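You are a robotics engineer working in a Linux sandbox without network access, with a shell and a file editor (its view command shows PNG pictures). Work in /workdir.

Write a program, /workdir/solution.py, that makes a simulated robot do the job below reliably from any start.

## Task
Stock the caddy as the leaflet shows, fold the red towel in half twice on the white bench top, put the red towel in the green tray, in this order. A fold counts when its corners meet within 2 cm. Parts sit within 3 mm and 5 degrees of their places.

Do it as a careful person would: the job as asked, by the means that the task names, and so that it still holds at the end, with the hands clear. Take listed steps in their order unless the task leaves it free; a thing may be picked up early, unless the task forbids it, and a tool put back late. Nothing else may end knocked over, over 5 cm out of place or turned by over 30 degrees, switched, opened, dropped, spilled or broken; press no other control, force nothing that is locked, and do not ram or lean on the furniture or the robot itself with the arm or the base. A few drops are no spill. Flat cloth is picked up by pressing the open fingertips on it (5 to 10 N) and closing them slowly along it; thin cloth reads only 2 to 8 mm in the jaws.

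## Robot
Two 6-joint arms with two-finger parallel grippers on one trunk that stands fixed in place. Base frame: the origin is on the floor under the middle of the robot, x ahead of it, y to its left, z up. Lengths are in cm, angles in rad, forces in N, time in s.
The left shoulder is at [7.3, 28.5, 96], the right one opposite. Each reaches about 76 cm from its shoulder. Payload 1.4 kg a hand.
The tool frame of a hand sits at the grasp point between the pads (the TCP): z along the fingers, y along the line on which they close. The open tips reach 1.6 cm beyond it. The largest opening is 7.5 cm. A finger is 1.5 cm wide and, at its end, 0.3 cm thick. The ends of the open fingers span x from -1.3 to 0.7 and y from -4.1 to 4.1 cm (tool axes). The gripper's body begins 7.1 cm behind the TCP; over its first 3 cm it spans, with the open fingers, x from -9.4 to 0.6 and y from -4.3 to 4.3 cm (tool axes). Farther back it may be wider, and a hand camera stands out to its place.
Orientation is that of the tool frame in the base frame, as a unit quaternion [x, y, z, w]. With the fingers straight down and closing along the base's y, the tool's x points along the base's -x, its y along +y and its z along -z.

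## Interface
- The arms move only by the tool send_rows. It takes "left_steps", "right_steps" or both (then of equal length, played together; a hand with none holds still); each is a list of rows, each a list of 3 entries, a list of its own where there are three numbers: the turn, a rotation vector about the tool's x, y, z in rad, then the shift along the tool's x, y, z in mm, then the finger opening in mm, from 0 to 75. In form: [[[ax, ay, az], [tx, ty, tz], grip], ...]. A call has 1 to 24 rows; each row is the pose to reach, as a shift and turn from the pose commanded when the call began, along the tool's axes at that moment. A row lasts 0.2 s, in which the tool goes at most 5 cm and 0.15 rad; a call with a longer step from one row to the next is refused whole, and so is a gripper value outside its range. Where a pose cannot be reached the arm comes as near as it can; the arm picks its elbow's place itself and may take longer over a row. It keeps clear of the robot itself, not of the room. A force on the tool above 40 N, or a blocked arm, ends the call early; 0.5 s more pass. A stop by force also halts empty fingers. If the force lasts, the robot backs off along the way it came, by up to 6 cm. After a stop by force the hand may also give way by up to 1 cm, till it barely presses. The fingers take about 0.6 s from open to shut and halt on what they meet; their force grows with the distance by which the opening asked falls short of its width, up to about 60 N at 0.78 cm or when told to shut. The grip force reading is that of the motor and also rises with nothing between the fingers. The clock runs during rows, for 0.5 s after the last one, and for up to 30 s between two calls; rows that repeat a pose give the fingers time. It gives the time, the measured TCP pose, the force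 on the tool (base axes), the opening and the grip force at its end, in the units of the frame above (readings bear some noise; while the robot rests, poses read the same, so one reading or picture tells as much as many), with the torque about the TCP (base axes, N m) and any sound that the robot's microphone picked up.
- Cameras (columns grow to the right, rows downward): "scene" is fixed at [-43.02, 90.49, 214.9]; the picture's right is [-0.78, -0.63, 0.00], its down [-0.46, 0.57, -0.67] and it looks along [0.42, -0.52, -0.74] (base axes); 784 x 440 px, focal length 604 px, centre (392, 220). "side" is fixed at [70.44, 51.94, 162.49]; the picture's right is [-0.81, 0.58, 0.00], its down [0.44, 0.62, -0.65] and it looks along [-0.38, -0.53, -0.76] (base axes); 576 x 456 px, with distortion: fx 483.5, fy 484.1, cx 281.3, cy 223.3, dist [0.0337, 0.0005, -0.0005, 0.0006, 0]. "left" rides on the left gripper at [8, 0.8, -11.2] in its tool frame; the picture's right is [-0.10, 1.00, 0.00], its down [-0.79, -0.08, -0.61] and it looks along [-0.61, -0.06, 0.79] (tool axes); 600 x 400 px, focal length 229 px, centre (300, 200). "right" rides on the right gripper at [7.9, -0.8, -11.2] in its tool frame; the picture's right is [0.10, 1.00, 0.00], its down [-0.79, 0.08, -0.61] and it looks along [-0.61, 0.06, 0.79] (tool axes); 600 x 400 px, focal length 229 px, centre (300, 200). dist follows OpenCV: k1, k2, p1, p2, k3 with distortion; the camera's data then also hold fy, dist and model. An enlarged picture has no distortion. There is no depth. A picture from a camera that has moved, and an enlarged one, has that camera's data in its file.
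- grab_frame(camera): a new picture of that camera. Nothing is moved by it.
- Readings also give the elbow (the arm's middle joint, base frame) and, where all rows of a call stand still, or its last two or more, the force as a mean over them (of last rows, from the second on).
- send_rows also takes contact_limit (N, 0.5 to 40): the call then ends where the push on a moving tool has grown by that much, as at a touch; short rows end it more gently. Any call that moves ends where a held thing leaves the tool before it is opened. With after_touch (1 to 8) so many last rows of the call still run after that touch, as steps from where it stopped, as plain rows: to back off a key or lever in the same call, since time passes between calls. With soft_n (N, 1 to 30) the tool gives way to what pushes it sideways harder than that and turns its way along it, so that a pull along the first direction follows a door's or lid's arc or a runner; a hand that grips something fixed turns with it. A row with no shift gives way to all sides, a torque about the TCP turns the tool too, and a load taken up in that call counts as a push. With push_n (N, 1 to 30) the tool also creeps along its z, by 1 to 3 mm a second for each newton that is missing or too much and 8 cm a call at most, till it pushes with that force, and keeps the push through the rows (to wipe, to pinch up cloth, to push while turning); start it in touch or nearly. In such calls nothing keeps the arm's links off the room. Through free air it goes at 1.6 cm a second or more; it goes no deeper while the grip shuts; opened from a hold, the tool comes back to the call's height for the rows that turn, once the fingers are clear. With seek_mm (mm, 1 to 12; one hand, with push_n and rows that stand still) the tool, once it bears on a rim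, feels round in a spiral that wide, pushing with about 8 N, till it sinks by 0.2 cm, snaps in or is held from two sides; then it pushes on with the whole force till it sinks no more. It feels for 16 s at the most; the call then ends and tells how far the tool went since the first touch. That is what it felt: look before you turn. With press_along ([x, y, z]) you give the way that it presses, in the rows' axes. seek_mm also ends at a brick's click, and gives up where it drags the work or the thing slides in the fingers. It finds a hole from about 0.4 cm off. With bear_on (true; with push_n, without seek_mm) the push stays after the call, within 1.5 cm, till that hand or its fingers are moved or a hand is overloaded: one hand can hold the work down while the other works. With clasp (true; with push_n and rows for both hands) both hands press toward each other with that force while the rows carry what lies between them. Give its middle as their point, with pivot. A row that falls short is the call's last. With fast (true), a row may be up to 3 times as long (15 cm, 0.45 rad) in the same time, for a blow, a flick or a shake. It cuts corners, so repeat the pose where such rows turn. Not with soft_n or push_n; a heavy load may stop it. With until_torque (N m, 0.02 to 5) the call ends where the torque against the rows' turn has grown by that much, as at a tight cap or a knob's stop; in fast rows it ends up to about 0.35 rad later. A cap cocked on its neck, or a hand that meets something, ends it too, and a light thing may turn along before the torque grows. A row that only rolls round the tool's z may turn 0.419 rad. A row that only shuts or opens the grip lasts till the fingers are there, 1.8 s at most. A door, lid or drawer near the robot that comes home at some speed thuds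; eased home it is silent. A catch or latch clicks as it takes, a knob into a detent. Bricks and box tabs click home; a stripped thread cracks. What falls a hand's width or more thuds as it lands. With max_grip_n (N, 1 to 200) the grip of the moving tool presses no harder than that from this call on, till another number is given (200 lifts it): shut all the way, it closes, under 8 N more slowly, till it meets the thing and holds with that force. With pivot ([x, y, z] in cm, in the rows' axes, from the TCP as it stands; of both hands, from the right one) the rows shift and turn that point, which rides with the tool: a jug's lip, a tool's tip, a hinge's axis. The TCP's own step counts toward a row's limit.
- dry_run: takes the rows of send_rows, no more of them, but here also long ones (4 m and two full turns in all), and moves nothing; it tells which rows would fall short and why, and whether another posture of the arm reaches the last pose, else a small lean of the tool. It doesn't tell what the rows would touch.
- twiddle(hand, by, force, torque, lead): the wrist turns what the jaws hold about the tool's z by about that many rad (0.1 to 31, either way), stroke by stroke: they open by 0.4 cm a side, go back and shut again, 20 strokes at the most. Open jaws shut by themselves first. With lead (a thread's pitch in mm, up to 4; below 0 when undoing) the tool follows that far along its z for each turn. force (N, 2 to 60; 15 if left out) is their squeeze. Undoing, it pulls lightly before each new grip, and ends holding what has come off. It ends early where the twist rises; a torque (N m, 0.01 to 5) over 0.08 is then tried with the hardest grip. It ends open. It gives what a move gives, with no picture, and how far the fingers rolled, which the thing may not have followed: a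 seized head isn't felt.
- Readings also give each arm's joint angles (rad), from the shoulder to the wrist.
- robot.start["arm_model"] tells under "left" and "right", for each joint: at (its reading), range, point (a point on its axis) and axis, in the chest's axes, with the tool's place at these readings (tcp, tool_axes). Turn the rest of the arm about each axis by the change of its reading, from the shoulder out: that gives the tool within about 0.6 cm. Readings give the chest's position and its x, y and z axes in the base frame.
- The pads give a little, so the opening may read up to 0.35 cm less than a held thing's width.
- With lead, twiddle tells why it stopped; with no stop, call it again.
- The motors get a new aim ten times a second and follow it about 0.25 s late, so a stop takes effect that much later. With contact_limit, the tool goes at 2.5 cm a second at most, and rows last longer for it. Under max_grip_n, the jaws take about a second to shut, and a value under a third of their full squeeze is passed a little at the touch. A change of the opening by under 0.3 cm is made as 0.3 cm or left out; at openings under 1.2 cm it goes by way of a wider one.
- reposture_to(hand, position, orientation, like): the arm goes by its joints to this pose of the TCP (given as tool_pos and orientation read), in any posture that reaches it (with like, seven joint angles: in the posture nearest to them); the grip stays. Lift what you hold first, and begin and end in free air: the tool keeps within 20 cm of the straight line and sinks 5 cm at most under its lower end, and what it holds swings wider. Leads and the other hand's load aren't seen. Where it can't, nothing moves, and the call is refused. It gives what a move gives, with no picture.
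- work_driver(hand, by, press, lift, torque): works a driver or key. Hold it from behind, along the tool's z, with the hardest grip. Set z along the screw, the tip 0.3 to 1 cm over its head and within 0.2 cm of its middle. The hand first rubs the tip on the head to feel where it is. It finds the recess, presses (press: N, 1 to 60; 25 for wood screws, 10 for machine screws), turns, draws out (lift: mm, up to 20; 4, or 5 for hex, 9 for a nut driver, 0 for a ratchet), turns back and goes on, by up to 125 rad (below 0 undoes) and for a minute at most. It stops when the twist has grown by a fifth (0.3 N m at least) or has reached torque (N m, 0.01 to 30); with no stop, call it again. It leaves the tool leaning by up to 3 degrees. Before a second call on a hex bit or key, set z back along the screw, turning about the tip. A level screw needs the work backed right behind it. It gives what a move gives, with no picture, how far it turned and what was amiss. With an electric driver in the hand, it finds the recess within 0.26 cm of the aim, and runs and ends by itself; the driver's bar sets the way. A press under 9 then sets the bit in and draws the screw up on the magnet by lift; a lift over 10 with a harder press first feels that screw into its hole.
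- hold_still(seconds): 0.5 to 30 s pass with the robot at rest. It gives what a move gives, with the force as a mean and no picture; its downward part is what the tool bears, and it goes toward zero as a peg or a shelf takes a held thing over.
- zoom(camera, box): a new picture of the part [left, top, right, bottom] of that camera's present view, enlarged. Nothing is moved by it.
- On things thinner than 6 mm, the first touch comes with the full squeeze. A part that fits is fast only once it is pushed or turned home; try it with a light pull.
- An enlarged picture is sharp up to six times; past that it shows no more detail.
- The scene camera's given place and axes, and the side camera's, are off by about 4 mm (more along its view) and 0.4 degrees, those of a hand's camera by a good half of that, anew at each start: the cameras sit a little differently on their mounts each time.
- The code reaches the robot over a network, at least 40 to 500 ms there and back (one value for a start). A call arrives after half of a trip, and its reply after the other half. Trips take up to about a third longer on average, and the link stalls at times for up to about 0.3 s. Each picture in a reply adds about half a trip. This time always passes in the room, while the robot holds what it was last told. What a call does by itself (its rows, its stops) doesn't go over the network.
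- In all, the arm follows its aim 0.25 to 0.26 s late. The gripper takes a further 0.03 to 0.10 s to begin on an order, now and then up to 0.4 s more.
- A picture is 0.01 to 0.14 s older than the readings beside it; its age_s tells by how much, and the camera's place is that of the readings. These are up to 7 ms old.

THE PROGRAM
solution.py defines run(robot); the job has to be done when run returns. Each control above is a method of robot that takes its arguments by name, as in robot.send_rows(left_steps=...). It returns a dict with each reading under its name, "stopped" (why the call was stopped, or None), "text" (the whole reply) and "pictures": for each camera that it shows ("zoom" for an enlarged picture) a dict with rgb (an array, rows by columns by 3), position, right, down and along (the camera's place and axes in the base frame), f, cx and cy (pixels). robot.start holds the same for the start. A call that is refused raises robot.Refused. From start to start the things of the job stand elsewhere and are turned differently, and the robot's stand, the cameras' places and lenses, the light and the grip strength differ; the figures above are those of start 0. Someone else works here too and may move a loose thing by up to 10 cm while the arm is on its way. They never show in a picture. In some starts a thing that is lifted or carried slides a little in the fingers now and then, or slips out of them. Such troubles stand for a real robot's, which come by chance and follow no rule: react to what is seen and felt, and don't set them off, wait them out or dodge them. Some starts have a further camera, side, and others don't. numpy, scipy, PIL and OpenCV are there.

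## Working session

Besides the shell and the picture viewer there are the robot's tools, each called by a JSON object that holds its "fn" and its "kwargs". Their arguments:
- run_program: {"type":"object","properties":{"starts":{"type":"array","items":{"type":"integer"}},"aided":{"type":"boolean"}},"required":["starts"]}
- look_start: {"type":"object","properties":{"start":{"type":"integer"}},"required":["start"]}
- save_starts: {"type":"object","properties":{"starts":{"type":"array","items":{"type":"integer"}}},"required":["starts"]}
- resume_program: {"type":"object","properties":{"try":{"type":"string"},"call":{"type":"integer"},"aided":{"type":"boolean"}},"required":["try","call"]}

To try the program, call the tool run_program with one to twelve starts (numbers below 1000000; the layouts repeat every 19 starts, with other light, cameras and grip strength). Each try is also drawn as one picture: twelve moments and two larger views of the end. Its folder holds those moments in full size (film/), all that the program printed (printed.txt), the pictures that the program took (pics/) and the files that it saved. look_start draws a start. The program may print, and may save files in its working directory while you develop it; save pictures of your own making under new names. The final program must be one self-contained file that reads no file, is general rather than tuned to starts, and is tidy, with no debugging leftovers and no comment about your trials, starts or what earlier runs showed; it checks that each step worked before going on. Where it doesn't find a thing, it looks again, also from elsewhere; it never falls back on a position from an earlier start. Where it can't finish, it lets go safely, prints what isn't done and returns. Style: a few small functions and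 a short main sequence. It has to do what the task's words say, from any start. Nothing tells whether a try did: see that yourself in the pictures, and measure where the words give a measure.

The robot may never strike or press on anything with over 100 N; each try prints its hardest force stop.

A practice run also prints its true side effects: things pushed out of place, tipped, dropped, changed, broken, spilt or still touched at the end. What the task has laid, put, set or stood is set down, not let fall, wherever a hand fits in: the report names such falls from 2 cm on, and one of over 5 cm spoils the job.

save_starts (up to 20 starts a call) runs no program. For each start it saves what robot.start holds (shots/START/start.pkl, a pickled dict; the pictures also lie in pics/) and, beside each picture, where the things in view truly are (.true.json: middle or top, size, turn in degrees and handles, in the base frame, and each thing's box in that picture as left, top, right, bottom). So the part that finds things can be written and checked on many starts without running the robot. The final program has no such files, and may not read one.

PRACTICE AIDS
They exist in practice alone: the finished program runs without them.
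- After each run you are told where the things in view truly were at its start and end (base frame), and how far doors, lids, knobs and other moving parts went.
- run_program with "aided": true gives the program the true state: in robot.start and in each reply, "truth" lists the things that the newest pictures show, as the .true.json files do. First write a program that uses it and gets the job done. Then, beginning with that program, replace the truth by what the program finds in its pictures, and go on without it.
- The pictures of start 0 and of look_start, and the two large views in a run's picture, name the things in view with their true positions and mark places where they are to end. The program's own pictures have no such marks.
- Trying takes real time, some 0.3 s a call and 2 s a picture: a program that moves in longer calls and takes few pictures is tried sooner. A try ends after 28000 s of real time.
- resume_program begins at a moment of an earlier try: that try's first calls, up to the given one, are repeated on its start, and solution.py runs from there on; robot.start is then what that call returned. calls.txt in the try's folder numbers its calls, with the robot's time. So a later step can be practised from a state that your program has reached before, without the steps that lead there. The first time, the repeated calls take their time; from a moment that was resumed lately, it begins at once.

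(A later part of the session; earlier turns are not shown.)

{"fn": "run_program", "kwargs": {"starts": [18,2,0,15,9,12,14,7,3,5,6,8], "aided": true}}

```text
start 18: the program ran to its end; ended at 589 s after 363 calls; force stops 2, the hardest at 41 N; side effects: towel tray was pushed out of place; picture: runs/007_start18/film.png
truly, at the start (base frame, cm): signal horn middle [35.5, -13.9, 80.2], turned 36.0 degrees; sun lotion bottle middle [28.3, -29.0, 80.0], turned -43.0 degrees; sting spray can middle [19.9, -27.5, 79.4], turned 101.0 degrees; lesson wax block middle [21.9, -47.6, 76.7], turned -13.0 degrees; lesson wax block middle [39.0, -49.3, 76.7], turned -134.0 degrees; face zinc stick middle [25.2, -20.4, 77.5], turned 116.0 degrees; face zinc stick middle [23.0, -56.3, 77.5], turned -60.0 degrees; face zinc stick middle [28.0, -41.5, 77.5], turned 35.0 degrees; face zinc stick middle [21.7, -15.3, 77.5], turned 23.0 degrees; red towel middle [34.1, 9.0, 75.9], its own corners [[22.1, 9.0, 74.3], [36.6, 13.9, 74.3], [48.4, 10.4, 76.9], [27.1, -5.3, 74.3]], 34% lying open; white bench top top [51.6, 7.0, 74.0], turned -90.0 degrees; green tray top [34.6, 43.0, 74.4], turned -90.0 degrees; lesson caddy middle [43.1, -30.5, 75.5], turned -90.0 degrees
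truly, at the end (base frame, cm): signal horn middle [49.1, -23.6, 81.0], turned 66.0 degrees; sun lotion bottle middle [49.2, -30.6, 80.8], turned -124.0 degrees; sting spray can middle [49.1, -37.4, 80.2], turned 52.0 degrees; lesson wax block middle [42.9, -25.6, 77.5], turned -90.0 degrees; lesson wax block middle [42.9, -35.5, 77.5], turned 90.0 degrees; face zinc stick middle [37.2, -22.3, 78.3], turned 106.0 degrees; face zinc stick middle [37.1, -27.7, 78.3], turned 9.0 degrees; face zinc stick middle [37.1, -33.1, 78.3], turned 135.0 degrees; face zinc stick middle [37.2, -38.7, 78.3], turned -17.0 degrees; red towel middle [42.1, 18.7, 76.0], its own corners [[42.8, 16.9, 74.3], [42.7, 17.4, 78.2], [53.5, 18.6, 74.3], [37.3, 16.5, 74.3]], 24% lying open; white bench top top [51.6, 7.0, 74.0], turned -90.0 degrees; green tray top [34.5, 37.7, 74.4], turned -89.0 degrees; green tray middle [34.5, 37.7, 76.0], turned -89.0 degrees

start 2: the program ran to its end; ended at 611 s after 388 calls; force stops 4, the hardest at 41 N; side effects: none; picture: runs/007_start2/film.png
truly, at the start (base frame, cm): signal horn middle [48.0, -41.0, 80.2], turned -2.0 degrees; sun lotion bottle middle [49.1, -34.8, 80.0], turned -102.0 degrees; sting spray can middle [47.1, -13.6, 79.4], turned 85.0 degrees; lesson wax block middle [39.2, -48.1, 76.7], turned -73.0 degrees; lesson wax block middle [39.2, -31.9, 76.7], turned -6.0 degrees; face zinc stick middle [62.1, -49.0, 77.5], turned -98.0 degrees; face zinc stick middle [55.6, -39.8, 77.5], turned -78.0 degrees; face zinc stick middle [45.9, -5.2, 77.5], turned 143.0 degrees; face zinc stick middle [49.4, -23.3, 77.5], turned 12.0 degrees; red towel middle [55.2, 14.5, 75.9], its own corners [[46.8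, 23.9, 74.3], [59.9, 18.4, 74.3], [68.4, 6.9, 76.8], [41.1, 3.7, 74.3]], 37% lying open; white bench top top [71.6, 12.0, 74.0], turned -90.0 degrees; green tray top [54.6, 48.0, 74.4], turned -90.0 degrees
truly, at the end (base frame, cm): signal horn middle [69.1, -18.6, 81.0], turned -22.0 degrees; sun lotion bottle middle [69.2, -25.6, 80.8], turned -42.0 degrees; sting spray can middle [69.0, -32.5, 80.2], turned 64.0 degrees; lesson wax block middle [63.0, -20.6, 77.5], turned 91.0 degrees; lesson wax block middle [63.0, -30.5, 77.5], turned -90.0 degrees; face zinc stick middle [57.1, -17.4, 78.3], turned -28.0 degrees; face zinc stick middle [57.1, -22.9, 78.3], turned -17.0 degrees; face zinc stick middle [57.1, -28.2, 78.3], turned 163.0 degrees; face zinc stick middle [57.2, -33.5, 78.3], turned 2.0 degrees; red towel middle [56.9, 48.3, 75.8], its own corners [[66.6, 55.2, 75.5], [68.4, 55.2, 74.7], [67.9, 54.0, 74.7], [56.6, 52.4, 74.8]], 26% lying open; white bench top top [71.6, 12.0, 74.0], turned -90.0 degrees; green tray top [54.6, 48.0, 74.4], turned -90.0 degrees; green tray middle [54.6, 48.0, 76.0], turned -90.0 degrees

start 0: the program ran to its end; ended at 543 s after 385 calls; force stops 1, the hardest at 40 N; side effects: none; picture: runs/007_start0/film.png
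truly, at the start (base frame, cm): signal horn middle [30.0, -32.8, 80.2], turned 179.0 degrees; sun lotion bottle middle [25.6, -50.3, 80.0], turned -160.0 degrees; sting spray can middle [26.9, -41.4, 79.4], turned -7.0 degrees; lesson wax block middle [27.7, -61.5, 76.7], turned -65.0 degrees; lesson wax block middle [34.0, -41.8, 76.7], turned 98.0 degrees; face zinc stick middle [46.4, -61.5, 77.5], turned 45.0 degrees; face zinc stick middle [42.3, -55.6, 77.5], turned -101.0 degrees; face zinc stick middle [32.7, -23.3, 77.5], turned 30.0 degrees; face zinc stick middle [28.1, -11.9, 77.5], turned -30.0 degrees; red towel middle [45.8, -2.7, 75.9], its own corners [[34.5, 2.8, 74.3], [49.3, 1.8, 74.3], [60.0, -5.6, 77.5], [35.0, -15.9, 74.3]], 35% lying open; white bench top top [56.6, -3.0, 74.0], turned -90.0 degrees; green tray top [39.6, 33.0, 74.4], turned -90.0 degrees; green tray middle [39.6, 33.0, 76.0], turned -90.0 degrees; lesson caddy middle [48.1, -40.5, 75.5], turned -90.0 degrees
truly, at the end (base frame, cm): signal horn middle [54.0, -33.6, 81.0], turned -111.0 degrees; sun lotion bottle middle [54.2, -40.6, 80.8], turned -110.0 degrees; sting spray can middle [54.1, -47.6, 80.2], turned 43.0 degrees; lesson wax block middle [48.0, -35.6, 77.5], turned 90.0 degrees; lesson wax block middle [47.9, -45.4, 77.5], turned 90.0 degrees; face zinc stick middle [42.1, -32.3, 78.3], turned 135.0 degrees; face zinc stick middle [42.0, -37.8, 78.3], turned -140.0 degrees; face zinc stick middle [42.2, -43.3, 78.3], turned -49.0 degrees; face zinc stick middle [42.1, -48.5, 78.3], turned -100.0 degrees; red towel middle [40.7, 32.8, 76.0], its own corners [[51.7, 35.3, 75.4], [51.1, 35.6, 74.8], [52.1, 35.5, 75.9], [53.4, 30.8, 75.7]], 25% lying open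; white bench top top [56.6, -3.0, 74.0], turned -90.0 degrees; green tray top [39.6, 33.0, 74.4], turned -90.0 degrees; green tray middle [39.6, 33.0, 76.0], turned -90.0 degrees; lesson caddy middle [48.1, -40.5, 75.5], turned -90.0 degrees

start 15: the program ran to its end; ended at 358 s after 253 calls; force stops 4, the hardest at 43 N; side effects: kit spray on the floor; towel tray was pushed out of place; picture: runs/007_start15/film.png
truly, at the start (base frame, cm): signal horn middle [57.0, -63.2, 80.2], turned -17.0 degrees; sun lotion bottle middle [35.2, -32.7, 80.0], turned -14.0 degrees; sting spray can middle [35.6, -14.5, 79.4], turned 152.0 degrees; lesson wax block middle [36.3, -60.8, 76.7], turned 34.0 degrees; lesson wax block middle [36.0, -50.8, 76.7], turned 144.0 degrees; face zinc stick middle [39.8, -26.4, 77.5], turned 78.0 degrees; face zinc stick middle [45.7, -47.6, 77.5], turned -92.0 degrees; face zinc stick middle [54.3, -21.0, 77.5], turned 85.0 degrees; face zinc stick middle [38.8, -39.4, 77.5], turned 140.0 degrees; red towel middle [53.0, 1.1, 75.9], its own corners [[43.6, 9.2, 74.3], [57.8, 4.8, 74.5], [66.7, -5.2, 76.5], [40.0, -9.5, 74.3]], 36% lying open; white bench top top [66.6, -3.0, 74.0], turned -90.0 degrees; green tray top [49.6, 33.0, 74.4], turned -90.0 degrees; lesson caddy middle [58.1, -40.5, 75.5], turned -90.0 degrees
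truly, at the end (base frame, cm): signal horn middle [57.0, -63.2, 80.2], turned -17.0 degrees; sun lotion bottle middle [35.2, -32.7, 80.0], turned -14.0 degrees; sting spray can middle [20.8, -73.9, 1.8], turned 17.0 degrees; lesson wax block middle [36.3, -60.8, 76.7], turned 34.0 degrees; lesson wax block middle [36.0, -50.8, 76.7], turned 144.0 degrees; face zinc stick middle [39.8, -26.4, 77.5], turned 78.0 degrees; face zinc stick middle [45.7, -47.6, 77.5], turned -92.0 degrees; face zinc stick middle [54.2, -21.1, 77.5], turned 85.0 degrees; face zinc stick middle [38.8, -39.4, 77.5], turned 140.0 degrees; red towel middle [37.7, -3.6, 75.2], its own corners [[34.5, 12.5, 75.9], [33.6, 14.6, 74.6], [32.7, -22.0, 74.3], [32.1, -21.0, 76.1]], 40% lying open; white bench top top [66.6, -3.0, 74.0], turned -90.0 degrees; green tray top [47.3, 25.8, 74.4], turned -75.0 degrees; green tray middle [47.3, 25.8, 76.0], turned -75.0 degrees

start 9: the program ran to its end; ended at 507 s after 361 calls; force stops 2, the hardest at 44 N; side effects: none; picture: runs/007_start9/film.png
truly, at the start (base frame, cm): signal horn middle [38.7, -54.1, 80.2], turned -73.0 degrees; sun lotion bottle middle [44.3, -31.6, 80.0], turned -82.0 degrees; sting spray can middle [50.0, -12.8, 79.4], turned 165.0 degrees; lesson wax block middle [41.9, -38.0, 76.7], turned 168.0 degrees; lesson wax block middle [31.9, -51.6, 76.7], turned 93.0 degrees; face zinc stick middle [36.2, -12.0, 77.5], turned -86.0 degrees; face zinc stick middle [34.7, -39.4, 77.5], turned 97.0 degrees; face zinc stick middle [35.2, -21.0, 77.5], turned -105.0 degrees; face zinc stick middle [44.3, -44.9, 77.5], turned 17.0 degrees; red towel middle [56.5, 1.9, 75.9], its own corners [[45.3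, 7.5, 74.3], [59.9, 6.4, 74.3], [71.1, -0.8, 76.7], [46.1, -11.1, 74.9]], 34% lying open; white bench top top [66.6, 7.0, 74.0], turned -90.0 degrees; green tray top [49.6, 43.0, 74.4], turned -90.0 degrees
truly, at the end (base frame, cm): signal horn middle [64.1, -23.5, 81.0], turned -73.0 degrees; sun lotion bottle middle [64.1, -30.6, 80.8], turned -91.0 degrees; sting spray can middle [64.1, -37.4, 80.2], turned 141.0 degrees; lesson wax block middle [57.9, -25.4, 77.5], turned -90.0 degrees; lesson wax block middle [57.9, -35.6, 77.5], turned 90.0 degrees; face zinc stick middle [52.2, -22.3, 78.3], turned -66.0 degrees; face zinc stick middle [52.1, -27.7, 78.3], turned 167.0 degrees; face zinc stick middle [52.2, -33.1, 78.3], turned -75.0 degrees; face zinc stick middle [52.2, -38.6, 78.3], turned 27.0 degrees; red towel middle [55.3, 41.3, 76.5], its own corners [[59.6, 53.3, 75.9], [62.1, 28.7, 74.4], [50.1, 33.5, 74.7], [61.1, 47.5, 74.7]], 31% lying open; white bench top top [66.6, 7.0, 74.0], turned -90.0 degrees; green tray top [49.6, 43.0, 74.4], turned -90.0 degrees; green tray middle [49.6, 43.0, 76.0], turned -90.0 degrees

start 12: the program ran to its end; ended at 359 s after 261 calls; force stops 1, the hardest at 40 N; side effects: none; picture: runs/007_start12/film.png
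truly, at the start (base frame, cm): signal horn middle [42.2, -22.7, 80.2], turned -140.0 degrees; sun lotion bottle middle [35.0, -12.1, 80.0], turned -17.0 degrees; sting spray can middle [42.6, -30.6, 79.4], turned -157.0 degrees; lesson wax block middle [45.6, -51.7, 76.7], turned 0.0 degrees; lesson wax block middle [40.3, -58.3, 76.7], turned -18.0 degrees; face zinc stick middle [35.9, -35.8, 77.5], turned -29.0 degrees; face zinc stick middle [35.3, -28.2, 77.5], turned 68.0 degrees; face zinc stick middle [50.8, -46.2, 77.5], turned 177.0 degrees; face zinc stick middle [37.1, -48.0, 77.5], turned -131.0 degrees; red towel middle [45.8, 10.5, 75.9], its own corners [[37.5, 19.6, 74.3], [50.9, 14.3, 74.5], [59.2, 3.1, 76.4], [32.0, -0.1, 74.3]], 37% lying open; white bench top top [66.6, 7.0, 74.0], turned -90.0 degrees; green tray top [49.6, 43.0, 74.4], turned -90.0 degrees; lesson caddy middle [58.1, -30.5, 75.5], turned -90.0 degrees
truly, at the end (base frame, cm): signal horn middle [64.1, -23.4, 81.0], turned 156.0 degrees; sun lotion bottle middle [64.2, -30.5, 80.8], turned -57.0 degrees; sting spray can middle [64.1, -37.4, 80.2], turned -107.0 degrees; lesson wax block middle [45.6, -51.7, 76.7], turned 0.0 degrees; lesson wax block middle [40.3, -58.3, 76.7], turned -18.0 degrees; face zinc stick middle [35.9, -35.8, 77.5], turned -29.0 degrees; face zinc stick middle [35.3, -28.2, 77.5], turned 68.0 degrees; face zinc stick middle [50.8, -46.2, 77.5], turned 177.0 degrees; face zinc stick middle [37.1, -48.0, 77.5], turned -131.0 degrees; red towel middle [47.2, 1.8, 76.3], its own corners [[55.2, 1.5, 74.4], [56.1, 3.1, 74.3], [54.7, 0.6, 74.3], [51.1, 0.5, 74.4]], 18% lying open; white bench top top [66.6, 7.0, 74.0], turned -90.0 degrees; green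 tray top [49.6, 43.0, 74.4], turned -90.0 degrees; green tray middle [49.6, 43.0, 76.0], turned -90.0 degrees; lesson caddy middle [58.1, -30.5, 75.5], turned -90.0 degrees

start 14: the program ran to its end; ended at 355 s after 279 calls; force stops 2, the hardest at 40 N; side effects: none; picture: runs/007_start14/film.png
truly, at the start (base frame, cm): signal horn middle [43.3, -12.6, 80.2], turned -166.0 degrees; sun lotion bottle middle [63.1, -47.1, 80.0], turned -152.0 degrees; sting spray can middle [32.6, -24.3, 79.4], turned -164.0 degrees; lesson wax block middle [37.0, -44.2, 76.7], turned 133.0 degrees; lesson wax block middle [43.4, -34.7, 76.7], turned -57.0 degrees; face zinc stick middle [39.0, -52.4, 77.5], turned 159.0 degrees; face zinc stick middle [43.8, -57.8, 77.5], turned -163.0 degrees; face zinc stick middle [36.6, -15.2, 77.5], turned 141.0 degrees; face zinc stick middle [38.9, -26.7, 77.5], turned -63.0 degrees; red towel middle [49.7, 10.8, 75.9], its own corners [[39.4, 17.3, 74.3], [53.8, 15.2, 74.3], [64.1, 7.6, 76.7], [38.7, -1.4, 74.3]], 34% lying open; white bench top top [66.6, 7.0, 74.0], turned -90.0 degrees; green tray top [49.6, 43.0, 74.4], turned -90.0 degrees
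truly, at the end (base frame, cm): signal horn middle [32.0, -4.8, 76.0], turned -72.0 degrees; sun lotion bottle middle [64.2, -30.6, 80.8], turned -134.0 degrees; sting spray can middle [64.1, -37.4, 80.2], turned 176.0 degrees; lesson wax block middle [37.0, -44.2, 76.7], turned 133.0 degrees; lesson wax block middle [43.4, -34.7, 76.7], turned -57.0 degrees; face zinc stick middle [39.0, -52.4, 77.5], turned 159.0 degrees; face zinc stick middle [43.8, -57.8, 77.5], turned -163.0 degrees; face zinc stick middle [34.5, -18.4, 75.3], turned 141.0 degrees; face zinc stick middle [38.9, -26.7, 77.5], turned -63.0 degrees; red towel middle [42.3, 7.9, 74.9], its own corners [[34.1, 27.7, 76.7], [33.6, 27.2, 74.3], [34.4, -11.4, 75.5], [36.6, -10.8, 76.3]], 49% lying open; white bench top top [66.6, 7.0, 74.0], turned -90.0 degrees; green tray top [49.6, 43.0, 74.4], turned -90.0 degrees; lesson caddy middle [58.1, -30.5, 75.5], turned -90.0 degrees

start 7: the program ran to its end; ended at 613 s after 371 calls; force stops 3, the hardest at 43 N; side effects: none; picture: runs/007_start7/film.png
truly, at the start (base frame, cm): signal horn middle [27.5, -32.1, 80.2], turned -82.0 degrees; sun lotion bottle middle [25.0, -56.0, 80.0], turned 168.0 degrees; sting spray can middle [32.9, -12.7, 79.4], turned 54.0 degrees; lesson wax block middle [43.5, -47.1, 76.7], turned 180.0 degrees; lesson wax block middle [29.0, -45.0, 76.7], turned -90.0 degrees; face zinc stick middle [38.2, -56.7, 77.5], turned -64.0 degrees; face zinc stick middle [42.7, -10.5, 77.5], turned 8.0 degrees; face zinc stick middle [32.9, -36.7, 77.5], turned -6.0 degrees; face zinc stick middle [34.0, -31.5, 77.5], turned -72.0 degrees; red towel middle [37.6, 8.1, 75.9], its own corners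 [[25.4, 10.2, 74.3], [39.5, 13.5, 74.3], [51.8, 11.1, 76.9], [32.7, -7.9, 74.3]], 35% lying open; white bench top top [56.6, 7.0, 74.0], turned -90.0 degrees; green tray top [39.6, 43.0, 74.4], turned -90.0 degrees; lesson caddy middle [48.1, -30.5, 75.5], turned -90.0 degrees
truly, at the end (base frame, cm): signal horn middle [54.0, -23.6, 81.0], turned -62.0 degrees; sun lotion bottle middle [54.0, -30.5, 80.8], turned -153.0 degrees; sting spray can middle [54.2, -37.4, 80.2], turned 14.0 degrees; lesson wax block middle [48.0, -25.6, 77.5], turned 90.0 degrees; lesson wax block middle [48.0, -35.4, 77.5], turned -90.0 degrees; face zinc stick middle [42.2, -22.4, 78.3], turned 75.0 degrees; face zinc stick middle [42.2, -27.7, 78.3], turned 27.0 degrees; face zinc stick middle [42.2, -33.1, 78.3], turned 54.0 degrees; face zinc stick middle [42.2, -38.6, 78.3], turned -122.0 degrees; red towel middle [41.9, 36.4, 75.9], its own corners [[27.6, 37.7, 75.4], [28.2, 37.1, 74.7], [37.9, 23.5, 74.6], [37.9, 24.1, 75.1]], 37% lying open; white bench top top [56.6, 7.0, 74.0], turned -90.0 degrees; green tray top [39.6, 43.0, 74.4], turned -90.0 degrees; green tray middle [39.6, 43.0, 76.0], turned -90.0 degrees; lesson caddy middle [48.1, -30.5, 75.5], turned -90.0 degrees

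start 3: the program ran to its end; ended at 420 s after 338 calls; force stops 0; side effects: none; picture: runs/007_start3/film.png
truly, at the start (base frame, cm): signal horn middle [55.0, -50.5, 80.2], turned 82.0 degrees; sun lotion bottle middle [29.5, -40.5, 80.0], turned -66.0 degrees; sting spray can middle [45.0, -17.4, 79.4], turned 161.0 degrees; lesson wax block middle [36.3, -56.0, 76.7], turned -13.0 degrees; lesson wax block middle [47.0, -56.2, 76.7], turned 26.0 degrees; face zinc stick middle [32.8, -22.7, 77.5], turned 66.0 degrees; face zinc stick middle [37.0, -50.9, 77.5], turned 178.0 degrees; face zinc stick middle [39.1, -26.4, 77.5], turned -71.0 degrees; face zinc stick middle [38.3, -15.5, 77.5], turned -157.0 degrees; red towel middle [41.6, 6.2, 75.9], its own corners [[29.4, 6.6, 74.3], [43.1, 11.7, 74.4], [54.7, 11.3, 77.2], [39.2, -10.8, 74.3]], 35% lying open; white bench top top [61.6, 2.0, 74.0], turned -90.0 degrees; green tray top [44.6, 38.0, 74.4], turned -90.0 degrees
truly, at the end (base frame, cm): signal horn middle [59.0, -28.5, 81.0], turned 163.0 degrees; sun lotion bottle middle [59.0, -35.6, 80.8], turned -46.0 degrees; sting spray can middle [59.1, -42.6, 80.2], turned 131.0 degrees; lesson wax block middle [53.0, -30.6, 77.5], turned -90.0 degrees; lesson wax block middle [52.9, -40.5, 77.5], turned -90.0 degrees; face zinc stick middle [47.2, -27.3, 78.3], turned 95.0 degrees; face zinc stick middle [47.2, -32.7, 78.3], turned -102.0 degrees; face zinc stick middle [47.2, -38.2, 78.3], turned -151.0 degrees; face zinc stick middle [47.1, -43.6, 78.3], turned 163.0 degrees; red towel middle [46.7, 37.2, 75.9], its own corners [[58.4, 33.9, 77.8], [57.9, 33.6, 77.9], [54.0, 29.8, 75.2], [58.4, 33.3, 75.3]],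 27% lying open; white bench top top [61.6, 2.0, 74.0], turned -90.0 degrees; green tray top [44.6, 38.0, 74.4], turned -90.0 degrees; green tray middle [44.6, 38.0, 76.0], turned -90.0 degrees; lesson caddy middle [53.1, -35.5, 75.5], turned -90.0 degrees

start 5: the program ran to its end; ended at 480 s after 385 calls; force stops 1, the hardest at 40 N; side effects: none; picture: runs/007_start5/film.png
truly, at the start (base frame, cm): signal horn middle [38.7, -37.9, 80.2], turned -164.0 degrees; sun lotion bottle middle [38.5, -25.9, 80.0], turned 5.0 degrees; sting spray can middle [44.7, -14.1, 79.4], turned 69.0 degrees; lesson wax block middle [30.8, -43.3, 76.7], turned 36.0 degrees; lesson wax block middle [35.2, -52.4, 76.7], turned 139.0 degrees; face zinc stick middle [49.6, -49.6, 77.5], turned -108.0 degrees; face zinc stick middle [33.3, -15.6, 77.5], turned -74.0 degrees; face zinc stick middle [27.7, -24.2, 77.5], turned 27.0 degrees; face zinc stick middle [32.7, -25.5, 77.5], turned 79.0 degrees; red towel middle [43.8, 1.0, 75.9], its own corners [[32.8, 6.3, 74.3], [47.3, 5.9, 74.3], [58.4, -0.4, 76.7], [34.2, -13.5, 74.3]], 35% lying open; white bench top top [61.6, 7.0, 74.0], turned -90.0 degrees; green tray top [44.6, 43.0, 74.4], turned -90.0 degrees; lesson caddy middle [53.1, -30.5, 75.5], turned -90.0 degrees
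truly, at the end (base frame, cm): signal horn middle [59.0, -23.4, 81.0], turned -94.0 degrees; sun lotion bottle middle [59.2, -30.5, 80.8], turned -8.0 degrees; sting spray can middle [59.2, -37.5, 80.2], turned 37.0 degrees; lesson wax block middle [53.0, -25.4, 77.5], turned -90.0 degrees; lesson wax block middle [52.9, -35.5, 77.5], turned 91.0 degrees; face zinc stick middle [47.1, -22.4, 78.3], turned -29.0 degrees; face zinc stick middle [47.2, -27.7, 78.3], turned -54.0 degrees; face zinc stick middle [47.1, -33.2, 78.3], turned 27.0 degrees; face zinc stick middle [47.2, -38.6, 78.3], turned 59.0 degrees; red towel middle [37.2, 6.9, 75.6], its own corners [[31.6, 4.1, 74.7], [32.8, 4.2, 74.3], [33.2, 3.0, 74.2], [31.4, -2.5, 76.8]], 24% lying open; white bench top top [61.6, 7.0, 74.0], turned -90.0 degrees; green tray top [44.6, 43.0, 74.4], turned -90.0 degrees; green tray middle [44.6, 43.0, 76.0], turned -90.0 degrees

start 6: the program ran to its end; ended at 388 s after 275 calls; force stops 0; side effects: none; picture: runs/007_start6/film.png
truly, at the start (base frame, cm): signal horn middle [52.7, -9.4, 80.2], turned 132.0 degrees; sun lotion bottle middle [33.6, -32.4, 80.0], turned -128.0 degrees; sting spray can middle [33.2, -19.5, 79.4], turned -104.0 degrees; lesson wax block middle [36.1, -45.8, 76.7], turned -162.0 degrees; lesson wax block middle [24.0, -39.0, 76.7], turned -158.0 degrees; face zinc stick middle [24.5, -21.3, 77.5], turned 66.0 degrees; face zinc stick middle [50.5, -49.9, 77.5], turned 69.0 degrees; face zinc stick middle [27.6, -53.3, 77.5], turned -46.0 degrees; face zinc stick middle [37.5, -13.0, 77.5], turned 162.0 degrees; red towel middle [42.2, 9.2, 76.0], its own corners [[30.9, 12.8, 74.3], [45.1,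 14.2, 74.3], [56.7, 9.8, 76.4], [34.5, -5.5, 74.3]], 34% lying open; white bench top top [56.6, 7.0, 74.0], turned -90.0 degrees; green tray top [39.6, 43.0, 74.4], turned -90.0 degrees; lesson caddy middle [48.1, -30.5, 75.5], turned -90.0 degrees
truly, at the end (base frame, cm): signal horn middle [44.0, -37.5, 79.0], turned 173.0 degrees; sun lotion bottle middle [54.1, -30.6, 80.8], turned -179.0 degrees; sting spray can middle [54.0, -37.4, 80.2], turned -135.0 degrees; lesson wax block middle [36.1, -45.8, 76.7], turned -162.0 degrees; lesson wax block middle [24.0, -39.0, 76.7], turned -158.0 degrees; face zinc stick middle [24.5, -21.3, 77.5], turned 66.0 degrees; face zinc stick middle [50.5, -49.9, 77.5], turned 69.0 degrees; face zinc stick middle [27.6, -53.3, 77.5], turned -46.0 degrees; face zinc stick middle [37.4, -17.7, 75.3], turned -100.0 degrees; red towel middle [38.1, 42.0, 75.7], its own corners [[42.8, 32.7, 74.7], [48.0, 34.7, 74.7], [49.2, 35.1, 74.9], [48.9, 36.8, 76.6]], 27% lying open; white bench top top [56.6, 7.0, 74.0], turned -90.0 degrees; green tray top [39.6, 43.0, 74.4], turned -90.0 degrees; green tray middle [39.6, 43.0, 76.0], turned -90.0 degrees; lesson caddy middle [48.1, -30.5, 75.5], turned -90.0 degrees

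start 8: the program ran to its end; ended at 616 s after 440 calls; force stops 2, the hardest at 42 N; side effects: none; picture: runs/007_start8/film.png
truly, at the start (base frame, cm): signal horn middle [29.0, -46.8, 80.2], turned -169.0 degrees; sun lotion bottle middle [36.5, -45.5, 80.0], turned 46.0 degrees; sting spray can middle [38.5, -36.2, 79.4], turned -96.0 degrees; lesson wax block middle [36.0, -61.1, 76.7], turned 97.0 degrees; lesson wax block middle [56.2, -54.5, 76.7], turned -160.0 degrees; face zinc stick middle [38.1, -23.6, 77.5], turned -130.0 degrees; face zinc stick middle [29.3, -53.4, 77.5], turned 11.0 degrees; face zinc stick middle [30.0, -27.1, 77.5], turned 126.0 degrees; face zinc stick middle [31.9, -14.2, 77.5], turned -94.0 degrees; red towel middle [50.1, -4.3, 75.9], its own corners [[38.0, -3.3, 74.3], [52.2, 0.7, 74.3], [64.5, -1.6, 76.3], [44.6, -19.4, 74.3]], 34% lying open; white bench top top [61.6, 2.0, 74.0], turned -90.0 degrees; green tray top [44.6, 38.0, 74.4], turned -90.0 degrees; lesson caddy middle [53.1, -35.5, 75.5], turned -90.0 degrees
truly, at the end (base frame, cm): signal horn middle [59.1, -28.6, 81.0], turned -50.0 degrees; sun lotion bottle middle [59.2, -35.6, 80.8], turned 6.0 degrees; sting spray can middle [59.2, -42.5, 80.2], turned -96.0 degrees; lesson wax block middle [52.9, -30.4, 77.5], turned -89.0 degrees; lesson wax block middle [53.0, -40.6, 77.5], turned -90.0 degrees; face zinc stick middle [47.1, -27.4, 78.3], turned -91.0 degrees; face zinc stick middle [47.2, -32.7, 78.3], turned 111.0 degrees; face zinc stick middle [47.2, -38.3, 78.3], turned 25.0 degrees; face zinc stick middle [47.1, -43.5, 78.3], turned -145.0 degrees; red towel middle [49.8, -6.6, 75.9], its own corners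 [[38.1, 5.0, 74.6], [57.0, 6.2, 74.9], [55.2, -12.3, 74.3], [49.3, -5.4, 74.3]], 35% lying open; white bench top top [61.6, 2.0, 74.0], turned -90.0 degrees; green tray top [44.9, 38.1, 74.4], turned -90.0 degrees; green tray middle [44.9, 38.1, 76.0], turned -90.0 degrees; lesson caddy middle [53.1, -35.5, 75.5], turned -90.0 degrees
```

```bash
cd /workdir; ls; ls runs | tail -15; wc -l src/*.py dev/*.py
```

```text
__pycache__
dev
pics
runs
shots
solution.py
src
start0
v
006_start4
006_start7
006_start9
007_start0
007_start12
007_start14
007_start15
007_start18
007_start2
007_start3
007_start5
007_start6
007_start7
007_start8
007_start9
   154 src/a_geometry.py
   214 src/b_vision.py
   150 src/c_rig.py
   178 src/d_items.py
   108 src/e_survey.py
    54 src/f_plan.py
   167 src/g_stock.py
    53 src/i_cloth.py
    36 dev/cols.py
    41 dev/e1.py
    24 dev/e2.py
   160 dev/e3.py
   121 dev/e4.py
   104 dev/e5.py
    60 dev/fit0.py
    32 dev/fit1.py
    12 dev/fr.py
    21 dev/hand.py
    39 dev/kin0.py
    22 dev/lib.py
    53 dev/mock.py
    22 dev/prof.py
    21 dev/prof2.py
    25 dev/prof3.py
    35 dev/prof4.py
    14 dev/show.py
     9 dev/t1.py
    17 dev/t2.py
    13 dev/t3.py
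    17 dev/t4.py
    22 dev/t5.py
    20 dev/t6.py
     6 dev/t7.py
    14 dev/t8.py
     5 dev/tab.py
    27 dev/util.py
    24 dev/vw.py
    11 dev/wall.py
    36 dev/wr.py
    55 dev/x0.py
    26 dev/xlog.py
  2222 total
```

```bash
cd /workdir; cat src/a_geometry.py src/c_rig.py
```

```text
"""Stock the caddy as the leaflet shows, fold the red towel twice and lay it in the green tray.

Lengths are in cm, in the base frame. A pose is a 4x4 matrix.
"""
import cv2
import numpy as np
from numpy.linalg import inv, norm
from scipy import ndimage
from scipy.spatial.transform import Rotation

BENCH = 74.0
UP = np.array([0.0, 0.0, 1.0])
SIDE = {"left": 1, "right": -1}


class Failed(Exception):
    """A step could not be done."""


# ---------------------------------------------------------------- geometry

def pose(place=(0, 0, 0), turn=(0, 0, 0)):
    """A pose from a place and a rotation vector or matrix."""
    T = np.eye(4)
    T[:3, 3] = place
    T[:3, :3] = turn if np.ndim(turn) == 2 else cv2.Rodrigues(np.array(turn, float))[0]
    return T


def twist(T):
    """The rotation vector and the shift of a pose."""
    return np.r_[Rotation.from_matrix(T[:3, :3]).as_rotvec(), T[:3, 3]]


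def nudged(T, step):
    return T @ pose(step[3:], step[:3])


def shifted(T, by):
    return pose(by) @ T


def turned(T, turn, pivot):
    """The pose turned about a point by a rotation vector in base axes."""
    return pose(pivot, turn) @ shifted(T, np.negative(pivot))


def raised(T, z):
    return shifted(T, UP * (z - T[2, 3]))


def angle_between(A, B):
    return np.degrees(norm(twist(inv(A) @ B)[:3]))


def apply(T, points):
    return np.asarray(points, float) @ T[:3, :3].T + T[:3, 3]


def unit(v):
    return v / (norm(v, axis=-1, keepdims=True) + 1e-9)


def heading(v):
    return np.degrees(np.arctan2(v[1], v[0]))


def ray(angle):
    return np.stack([np.cos(np.radians(angle)), np.sin(np.radians(angle))], -1)


def standing(xy, yaw=0.0, z=BENCH):
    return pose([xy[0], xy[1], z], UP * np.radians(yaw))


def tool(place, yaw=0.0, tilt=0.0, lean=0.0):
    """A tool pose: fingers down, camera looking along yaw, tips swung forward by tilt and sideways by lean."""
    R = Rotation.from_euler("ZYX", [yaw, -tilt, lean], degrees=True).as_matrix()
    return pose(place, R @ np.diag([-1.0, 1.0, -1.0]))


def grid(*axes):
    return np.stack(np.meshgrid(*axes, indexing="ij"), -1)


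# ---------------------------------------------------------------- arm model

SHOULDER, UPPER, FORE, WRIST, TCP = 2.0, 26.4, (24.5, 6.0), 7.4, (4.4, 0.0, 16.63)
JOINT_LOW = np.array([-2.5, -1.45, 0.5, -1.48, 0.15, -1.97])
JOINT_HIGH = np.array([2.5, 2.0, 2.8, 1.48, 3.0, 1.97])
FOOT = {hand: pose((6, 30 * side, 96)) for hand, side in SIDE.items()}


def forward(q):
    """The tool's pose from the arm's foot, for joints swing, shoulder, elbow, pitch, side and roll."""
    T = pose(turn=(0, 0, q[0])) @ pose((SHOULDER, 0, 0), (0, q[1], 0))
    T = T @ pose((0, 0, UPPER), (0, q[2] - np.pi / 2, 0)) @ pose((FORE[0], 0, FORE[1]), (0, q[3], 0))
    T = T @ pose((WRIST, 0, 0), (0, 0, q[4] - np.pi / 2)) @ pose(turn=(0, np.pi / 2, 0))
    return T @ pose(turn=(0, 0, q[5])) @ pose(TCP)


def inverse(T):
    """The joints for a tool pose from the arm's foot; beyond its reach the elbow is straight."""
    x, z = T[:3, 0], T[:3, 2]
    wrist = apply(T, np.negative(TCP))
    swing = np.arctan2(wrist[1], wrist[0])
    out = np.array([np.cos(swing), np.sin(swing), 0])
    pitch = np.arctan2(-z[2], z @ out)
    side = np.arcsin(np.clip(z[1] * out[0] - z[0] * out[1], -1, 1))
    far = np.hypot(*wrist[:2]) - SHOULDER - WRIST * np.cos(pitch)
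    high = wrist[2] + WRIST * np.sin(pitch)
    fore = np.hypot(*FORE)
    bend = np.arccos(np.clip((far ** 2 + high ** 2 - UPPER ** 2 - fore ** 2) / (2 * UPPER * fore), -1, 1))
    shoulder = np.arctan2(far, high) - np.arctan2(fore * np.sin(bend), UPPER + fore * np.cos(bend))
    elbow = bend + np.arctan2(FORE[1], FORE[0])
    under = -np.sin(pitch) * out - np.cos(pitch) * UP
    roll = np.arctan2(np.linalg.det([x, z, under]), x @ under)
    return np.array([swing, shoulder, elbow, pitch - shoulder - elbow + np.pi / 2, np.pi / 2 + side, roll])


def joints(hand, T):
    return inverse(inv(FOOT[hand]) @ T)


def reachable(hand, T, slack=0.0):
    q = joints(hand, T)
    return bool((q > JOINT_LOW - slack).all() and (q < JOINT_HIGH + slack).all())


def within_reach(hand, T, most=70, pivot=None, slacks=(0.0, 0.08)):
    """The pose with the fingers swung away from the arm's foot, or toward it, just far enough to reach it."""
    axis = np.cross(unit((T[:3, 3] - FOOT[hand][:3, 3]) * [1, 1, 0]), UP)
    for slack in slacks:
        for angle in np.radians(sorted(np.arange(-(most // 3) * 1.5, most + 1, 1.5), key=abs)):
            swung = turned(T, angle * axis, T[:3, 3] if pivot is None else pivot)
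            if reachable(hand, swung, slack):
                return swung
    raise Failed(f"{T[:3, 3].round()} is out of the {hand} hand's reach")


def finger_points(opening, side):
    z = np.arange(1.6, -6.3, -0.65)
    front = np.interp(-z, [-1.6, 3.1, 4.9], [-0.7, -4.6, -9.2])
    thick = np.interp(-z, [-1.6, 6.2], [0.35, 2.9])
    return np.array([(x, side * (opening / 2 + t), at) for at, f, full in zip(z, front, thick)
                     for x in np.linspace(f, 0.6, int(2.6 - f / 1.2)) for t in (0, full)])


def hand_points(hand, opening):
    """Points over the fingers, the palm and the camera, in the tool's frame."""
    palm = grid(np.linspace(-9.4, 0.6, 9), np.linspace(-4.3, 4.3, 9), [-6.2, -9.5]).reshape(-1, 3)
    camera = grid([6.3, 8, 9.7], np.array([-1.4, 0, 1.4]) + 0.8 * SIDE[hand], [-9.5, -11.2, -12.9]).reshape(-1, 3)
    stalk = grid(np.arange(1, 7), [0], [-11.5]).reshape(-1, 3)
    return np.concatenate([finger_points(opening, -1), finger_points(opening, 1), palm, camera, stalk])


# ---------------------------------------------------------------- the robot

# What the pictures have to show: each arm's joint offsets, foot and camera mount; the fixed cameras' places;
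# the play that differs from one picture to the next; and the caddy's place and turn.
SPREAD = {"left": [0.015, 0.015, 0.015, 0.04, 0.03, 0.05] + [0.008] * 3 + [0.4] * 3 + [0.004] * 3 + [0.2] * 3,
          "scene": [0.007] * 3 + [0.4, 0.4, 0.8], "play": [0.003] * 3 + [0.07] * 3, "caddy": [5.0, 5.0, 10.0]}
SPREAD.update(right=SPREAD["left"], side=SPREAD["scene"])
ENDS = np.cumsum([len(v) for v in SPREAD.values()])
PART = {name: slice(end - len(SPREAD[name]), end) for name, end in zip(SPREAD, ENDS)}


class Calibration:
    """A Kalman filter for the gap between the readings and the truth, fed with pictures of the caddy."""

    def __init__(self, mounts):
        self.mounts = mounts
        self.errors = np.zeros(ENDS[-1])
        self.doubt = np.diag(np.concatenate(list(SPREAD.values())) ** 2)

    def reset(self, part, value=0.0):
        self.errors[PART[part]] = value
        self.doubt[PART[part]] = self.doubt[:, PART[part]] = 0
        self.doubt[PART[part], PART[part]] = np.diag(np.square(SPREAD[part]))

    def true_tool(self, hand, read, errors=None):
        e = (self.errors if errors is None else errors)[PART[hand]]
        q = joints(hand, read)
        return nudged(FOOT[hand], e[6:12]) @ forward(q + e[:6]) @ inv(FOOT[hand] @ forward(q)) @ read

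    def read_tool(self, hand, true):
        read = true
        for _ in range(3):
            read = read @ inv(self.true_tool(hand, read)) @ true
        return read

    def camera(self, name, read, errors=None):
        e = self.errors if errors is None else errors
        if name in SIDE:
            read = self.true_tool(name, read @ inv(self.mounts[name]), e) @ self.mounts[name]
        return nudged(read, e[PART[name]][-6:] + e[PART["play"]])

    def caddy(self, errors=None):
        x, y, yaw = (self.errors if errors is None else errors)[PART["caddy"]]
        return standing((x, y), yaw, BENCH + CADDY[2])

    def learn(self, view, guess=None, nudge=0.0):
        """Fit the pockets' rims, which may have been nudged, and learn from it. Returns the share of edges that fit."""
        def seen(errors):
            return inv(self.camera(view.camera, view.read, errors)) @ self.caddy(errors)

        self.reset("play")
        self.doubt[PART["caddy"], PART["caddy"]] += np.diag(np.square([nudge, nudge, 3 * nudge]))
        view.T, before = self.camera(view.camera, view.read), seen(self.errors)
        H = np.stack([twist(inv(before) @ seen(self.errors + d)) / 1e-4 for d in 1e-4 * np.eye(ENDS[-1])], 1)
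        prior = H @ self.doubt @ H.T
        x, left, share = fit_outline(view, rims_outline(POCKETS), self.caddy(), prior, 0.45, guess)
        if share > 0.3:
            gain = self.doubt @ H.T @ inv(prior)
            self.errors += gain @ x
            self.doubt -= gain @ (prior - left) @ gain.T
            view.T = self.caddy() @ inv(nudged(before, x))
            self.reset("play")
        return share


class Rig(Calibration):
    """The robot, moved and read in true poses."""

    def __init__(self, robot):
        self.robot, self.now, self.lenses = robot, robot.start, robot.start["pictures"]
        super().__init__({hand: inv(self.read(hand)) @ camera_pose(self.lenses[hand]) for hand in SIDE})
        self.opening = {hand: 7.5 for hand in SIDE}
        self.whites = {}

    def read(self, hand):
        return pose(self.now[hand + "_tool_pos"], Rotation.from_quat(self.now[hand + "_orientation"]).as_matrix())

    def at(self, hand):
        return self.true_tool(hand, self.read(hand))

    def width(self, hand):
        return self.now[hand + "_width"]

    def send(self, paths, openings=None, **options):
        """Play each hand's poses, the first being where it is. Returns why it stopped, if it did.

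        Rows count from the last command, so whatever the arm hangs behind that is made up for on the way.
        """
        rows = {}
        for hand, path in paths.items():
            grips = [self.opening[hand]] * len(path) if openings is None else openings
            steps = [twist(inv(path[0]) @ T) for T in path[1:]]
            rows[hand + "_steps"] = [[s[:3].tolist(), (10 * s[3:]).tolist(), 10 * float(grip)] for s, grip in zip(steps, grips)]
            self.opening[hand] = grips[-1]
        self.now = self.robot.send_rows(**rows, **options)
        return self.now["stopped"]

    def move(self, goals, speed=18.0, by_joints=False):
        """Take each hand through its true poses, together, in straight lines or joint by joint."""
        for _ in range(12):
            paths, passed = {hand: [self.read(hand)] for hand in goals}, []
            for k, targets in enumerate(zip(*goals.values())):
                legs = {hand: leg(hand, paths[hand][-1], self.read_tool(hand, T), by_joints) for hand, T in zip(goals, targets)}
                steps = np.array([twist(inv(at(t)) @ at(t + 0.1)) for at in legs.values() for t in np.arange(10) / 10])
                count = int(10 * max(norm(steps[:, :3], axis=1).max() / 0.13, norm(steps[:, 3:], axis=1).max() * 5 / speed))
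                for hand, at in legs.items():
                    paths[hand] += [at(t) for t in np.linspace(0, 1, count + 2)[1:]]
                passed += [k] * count + [k + 1]
            stopped = self.send({hand: path[:25] for hand, path in paths.items()})
            if stopped or len(passed) <= 24:
                return stopped
            goals = {hand: poses[passed[23]:] for hand, poses in goals.items()}
        return "the way is blocked"

    def grip(self, hands, openings, **options):
        return self.send({hand: [np.eye(4)] * (len(openings) + 1) for hand in hands}, openings, **options)

    def look(self, camera, points=None):
        """A picture from a camera: enlarged round the points, if any are given."""
        lens = self.lenses[camera]
        size = np.array(lens["rgb"].shape[1::-1])
        if points is None and camera in SIDE:
            return self.view(camera, self.robot.grab_frame(camera=camera)["pictures"][camera])
        box = [0, 0, *(size - 1)]
        if points is not None:
            read = self.read(camera) @ self.mounts[camera] if camera in SIDE else camera_pose(lens)
            p = apply(inv(self.camera(camera, read)), points).reshape(-1, 3)
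            uv = np.clip([lens["cx"], lens["cy"]] + lens["f"] * p[:, :2] / np.maximum(p[:, 2:], 0.5), 0, size)
            half = size / 2 * np.clip((np.ptp(uv, axis=0) / size).max() * 1.1, 0.2, 0.99)
            middle = np.clip((uv.min(0) + uv.max(0)) / 2, half + 0.5, size - half - 0.5)
            box = [*(middle - half), *(middle + half)]
        return self.view(camera, self.robot.zoom(camera=camera, box=[float(v) for v in box])["pictures"]["zoom"])

    def view(self, camera, picture):
        view = View(camera, picture, self.camera(camera, camera_pose(picture)), self.whites.get(camera))
        self.whites[camera] = view.white
        if camera in SIDE:
            view.hide_hand(inv(self.mounts[camera]), self.width(camera))
        return view


def leg(hand, start, end, by_joints):
    """The way from one pose to another, as a function of its share done."""
    if not by_joints:
        step = twist(inv(start) @ end)
        return lambda t: nudged(start, t * step)
    a, b = joints(hand, start), joints(hand, end)
    return lambda t: FOOT[hand] @ forward(a + t * (b - a))
```

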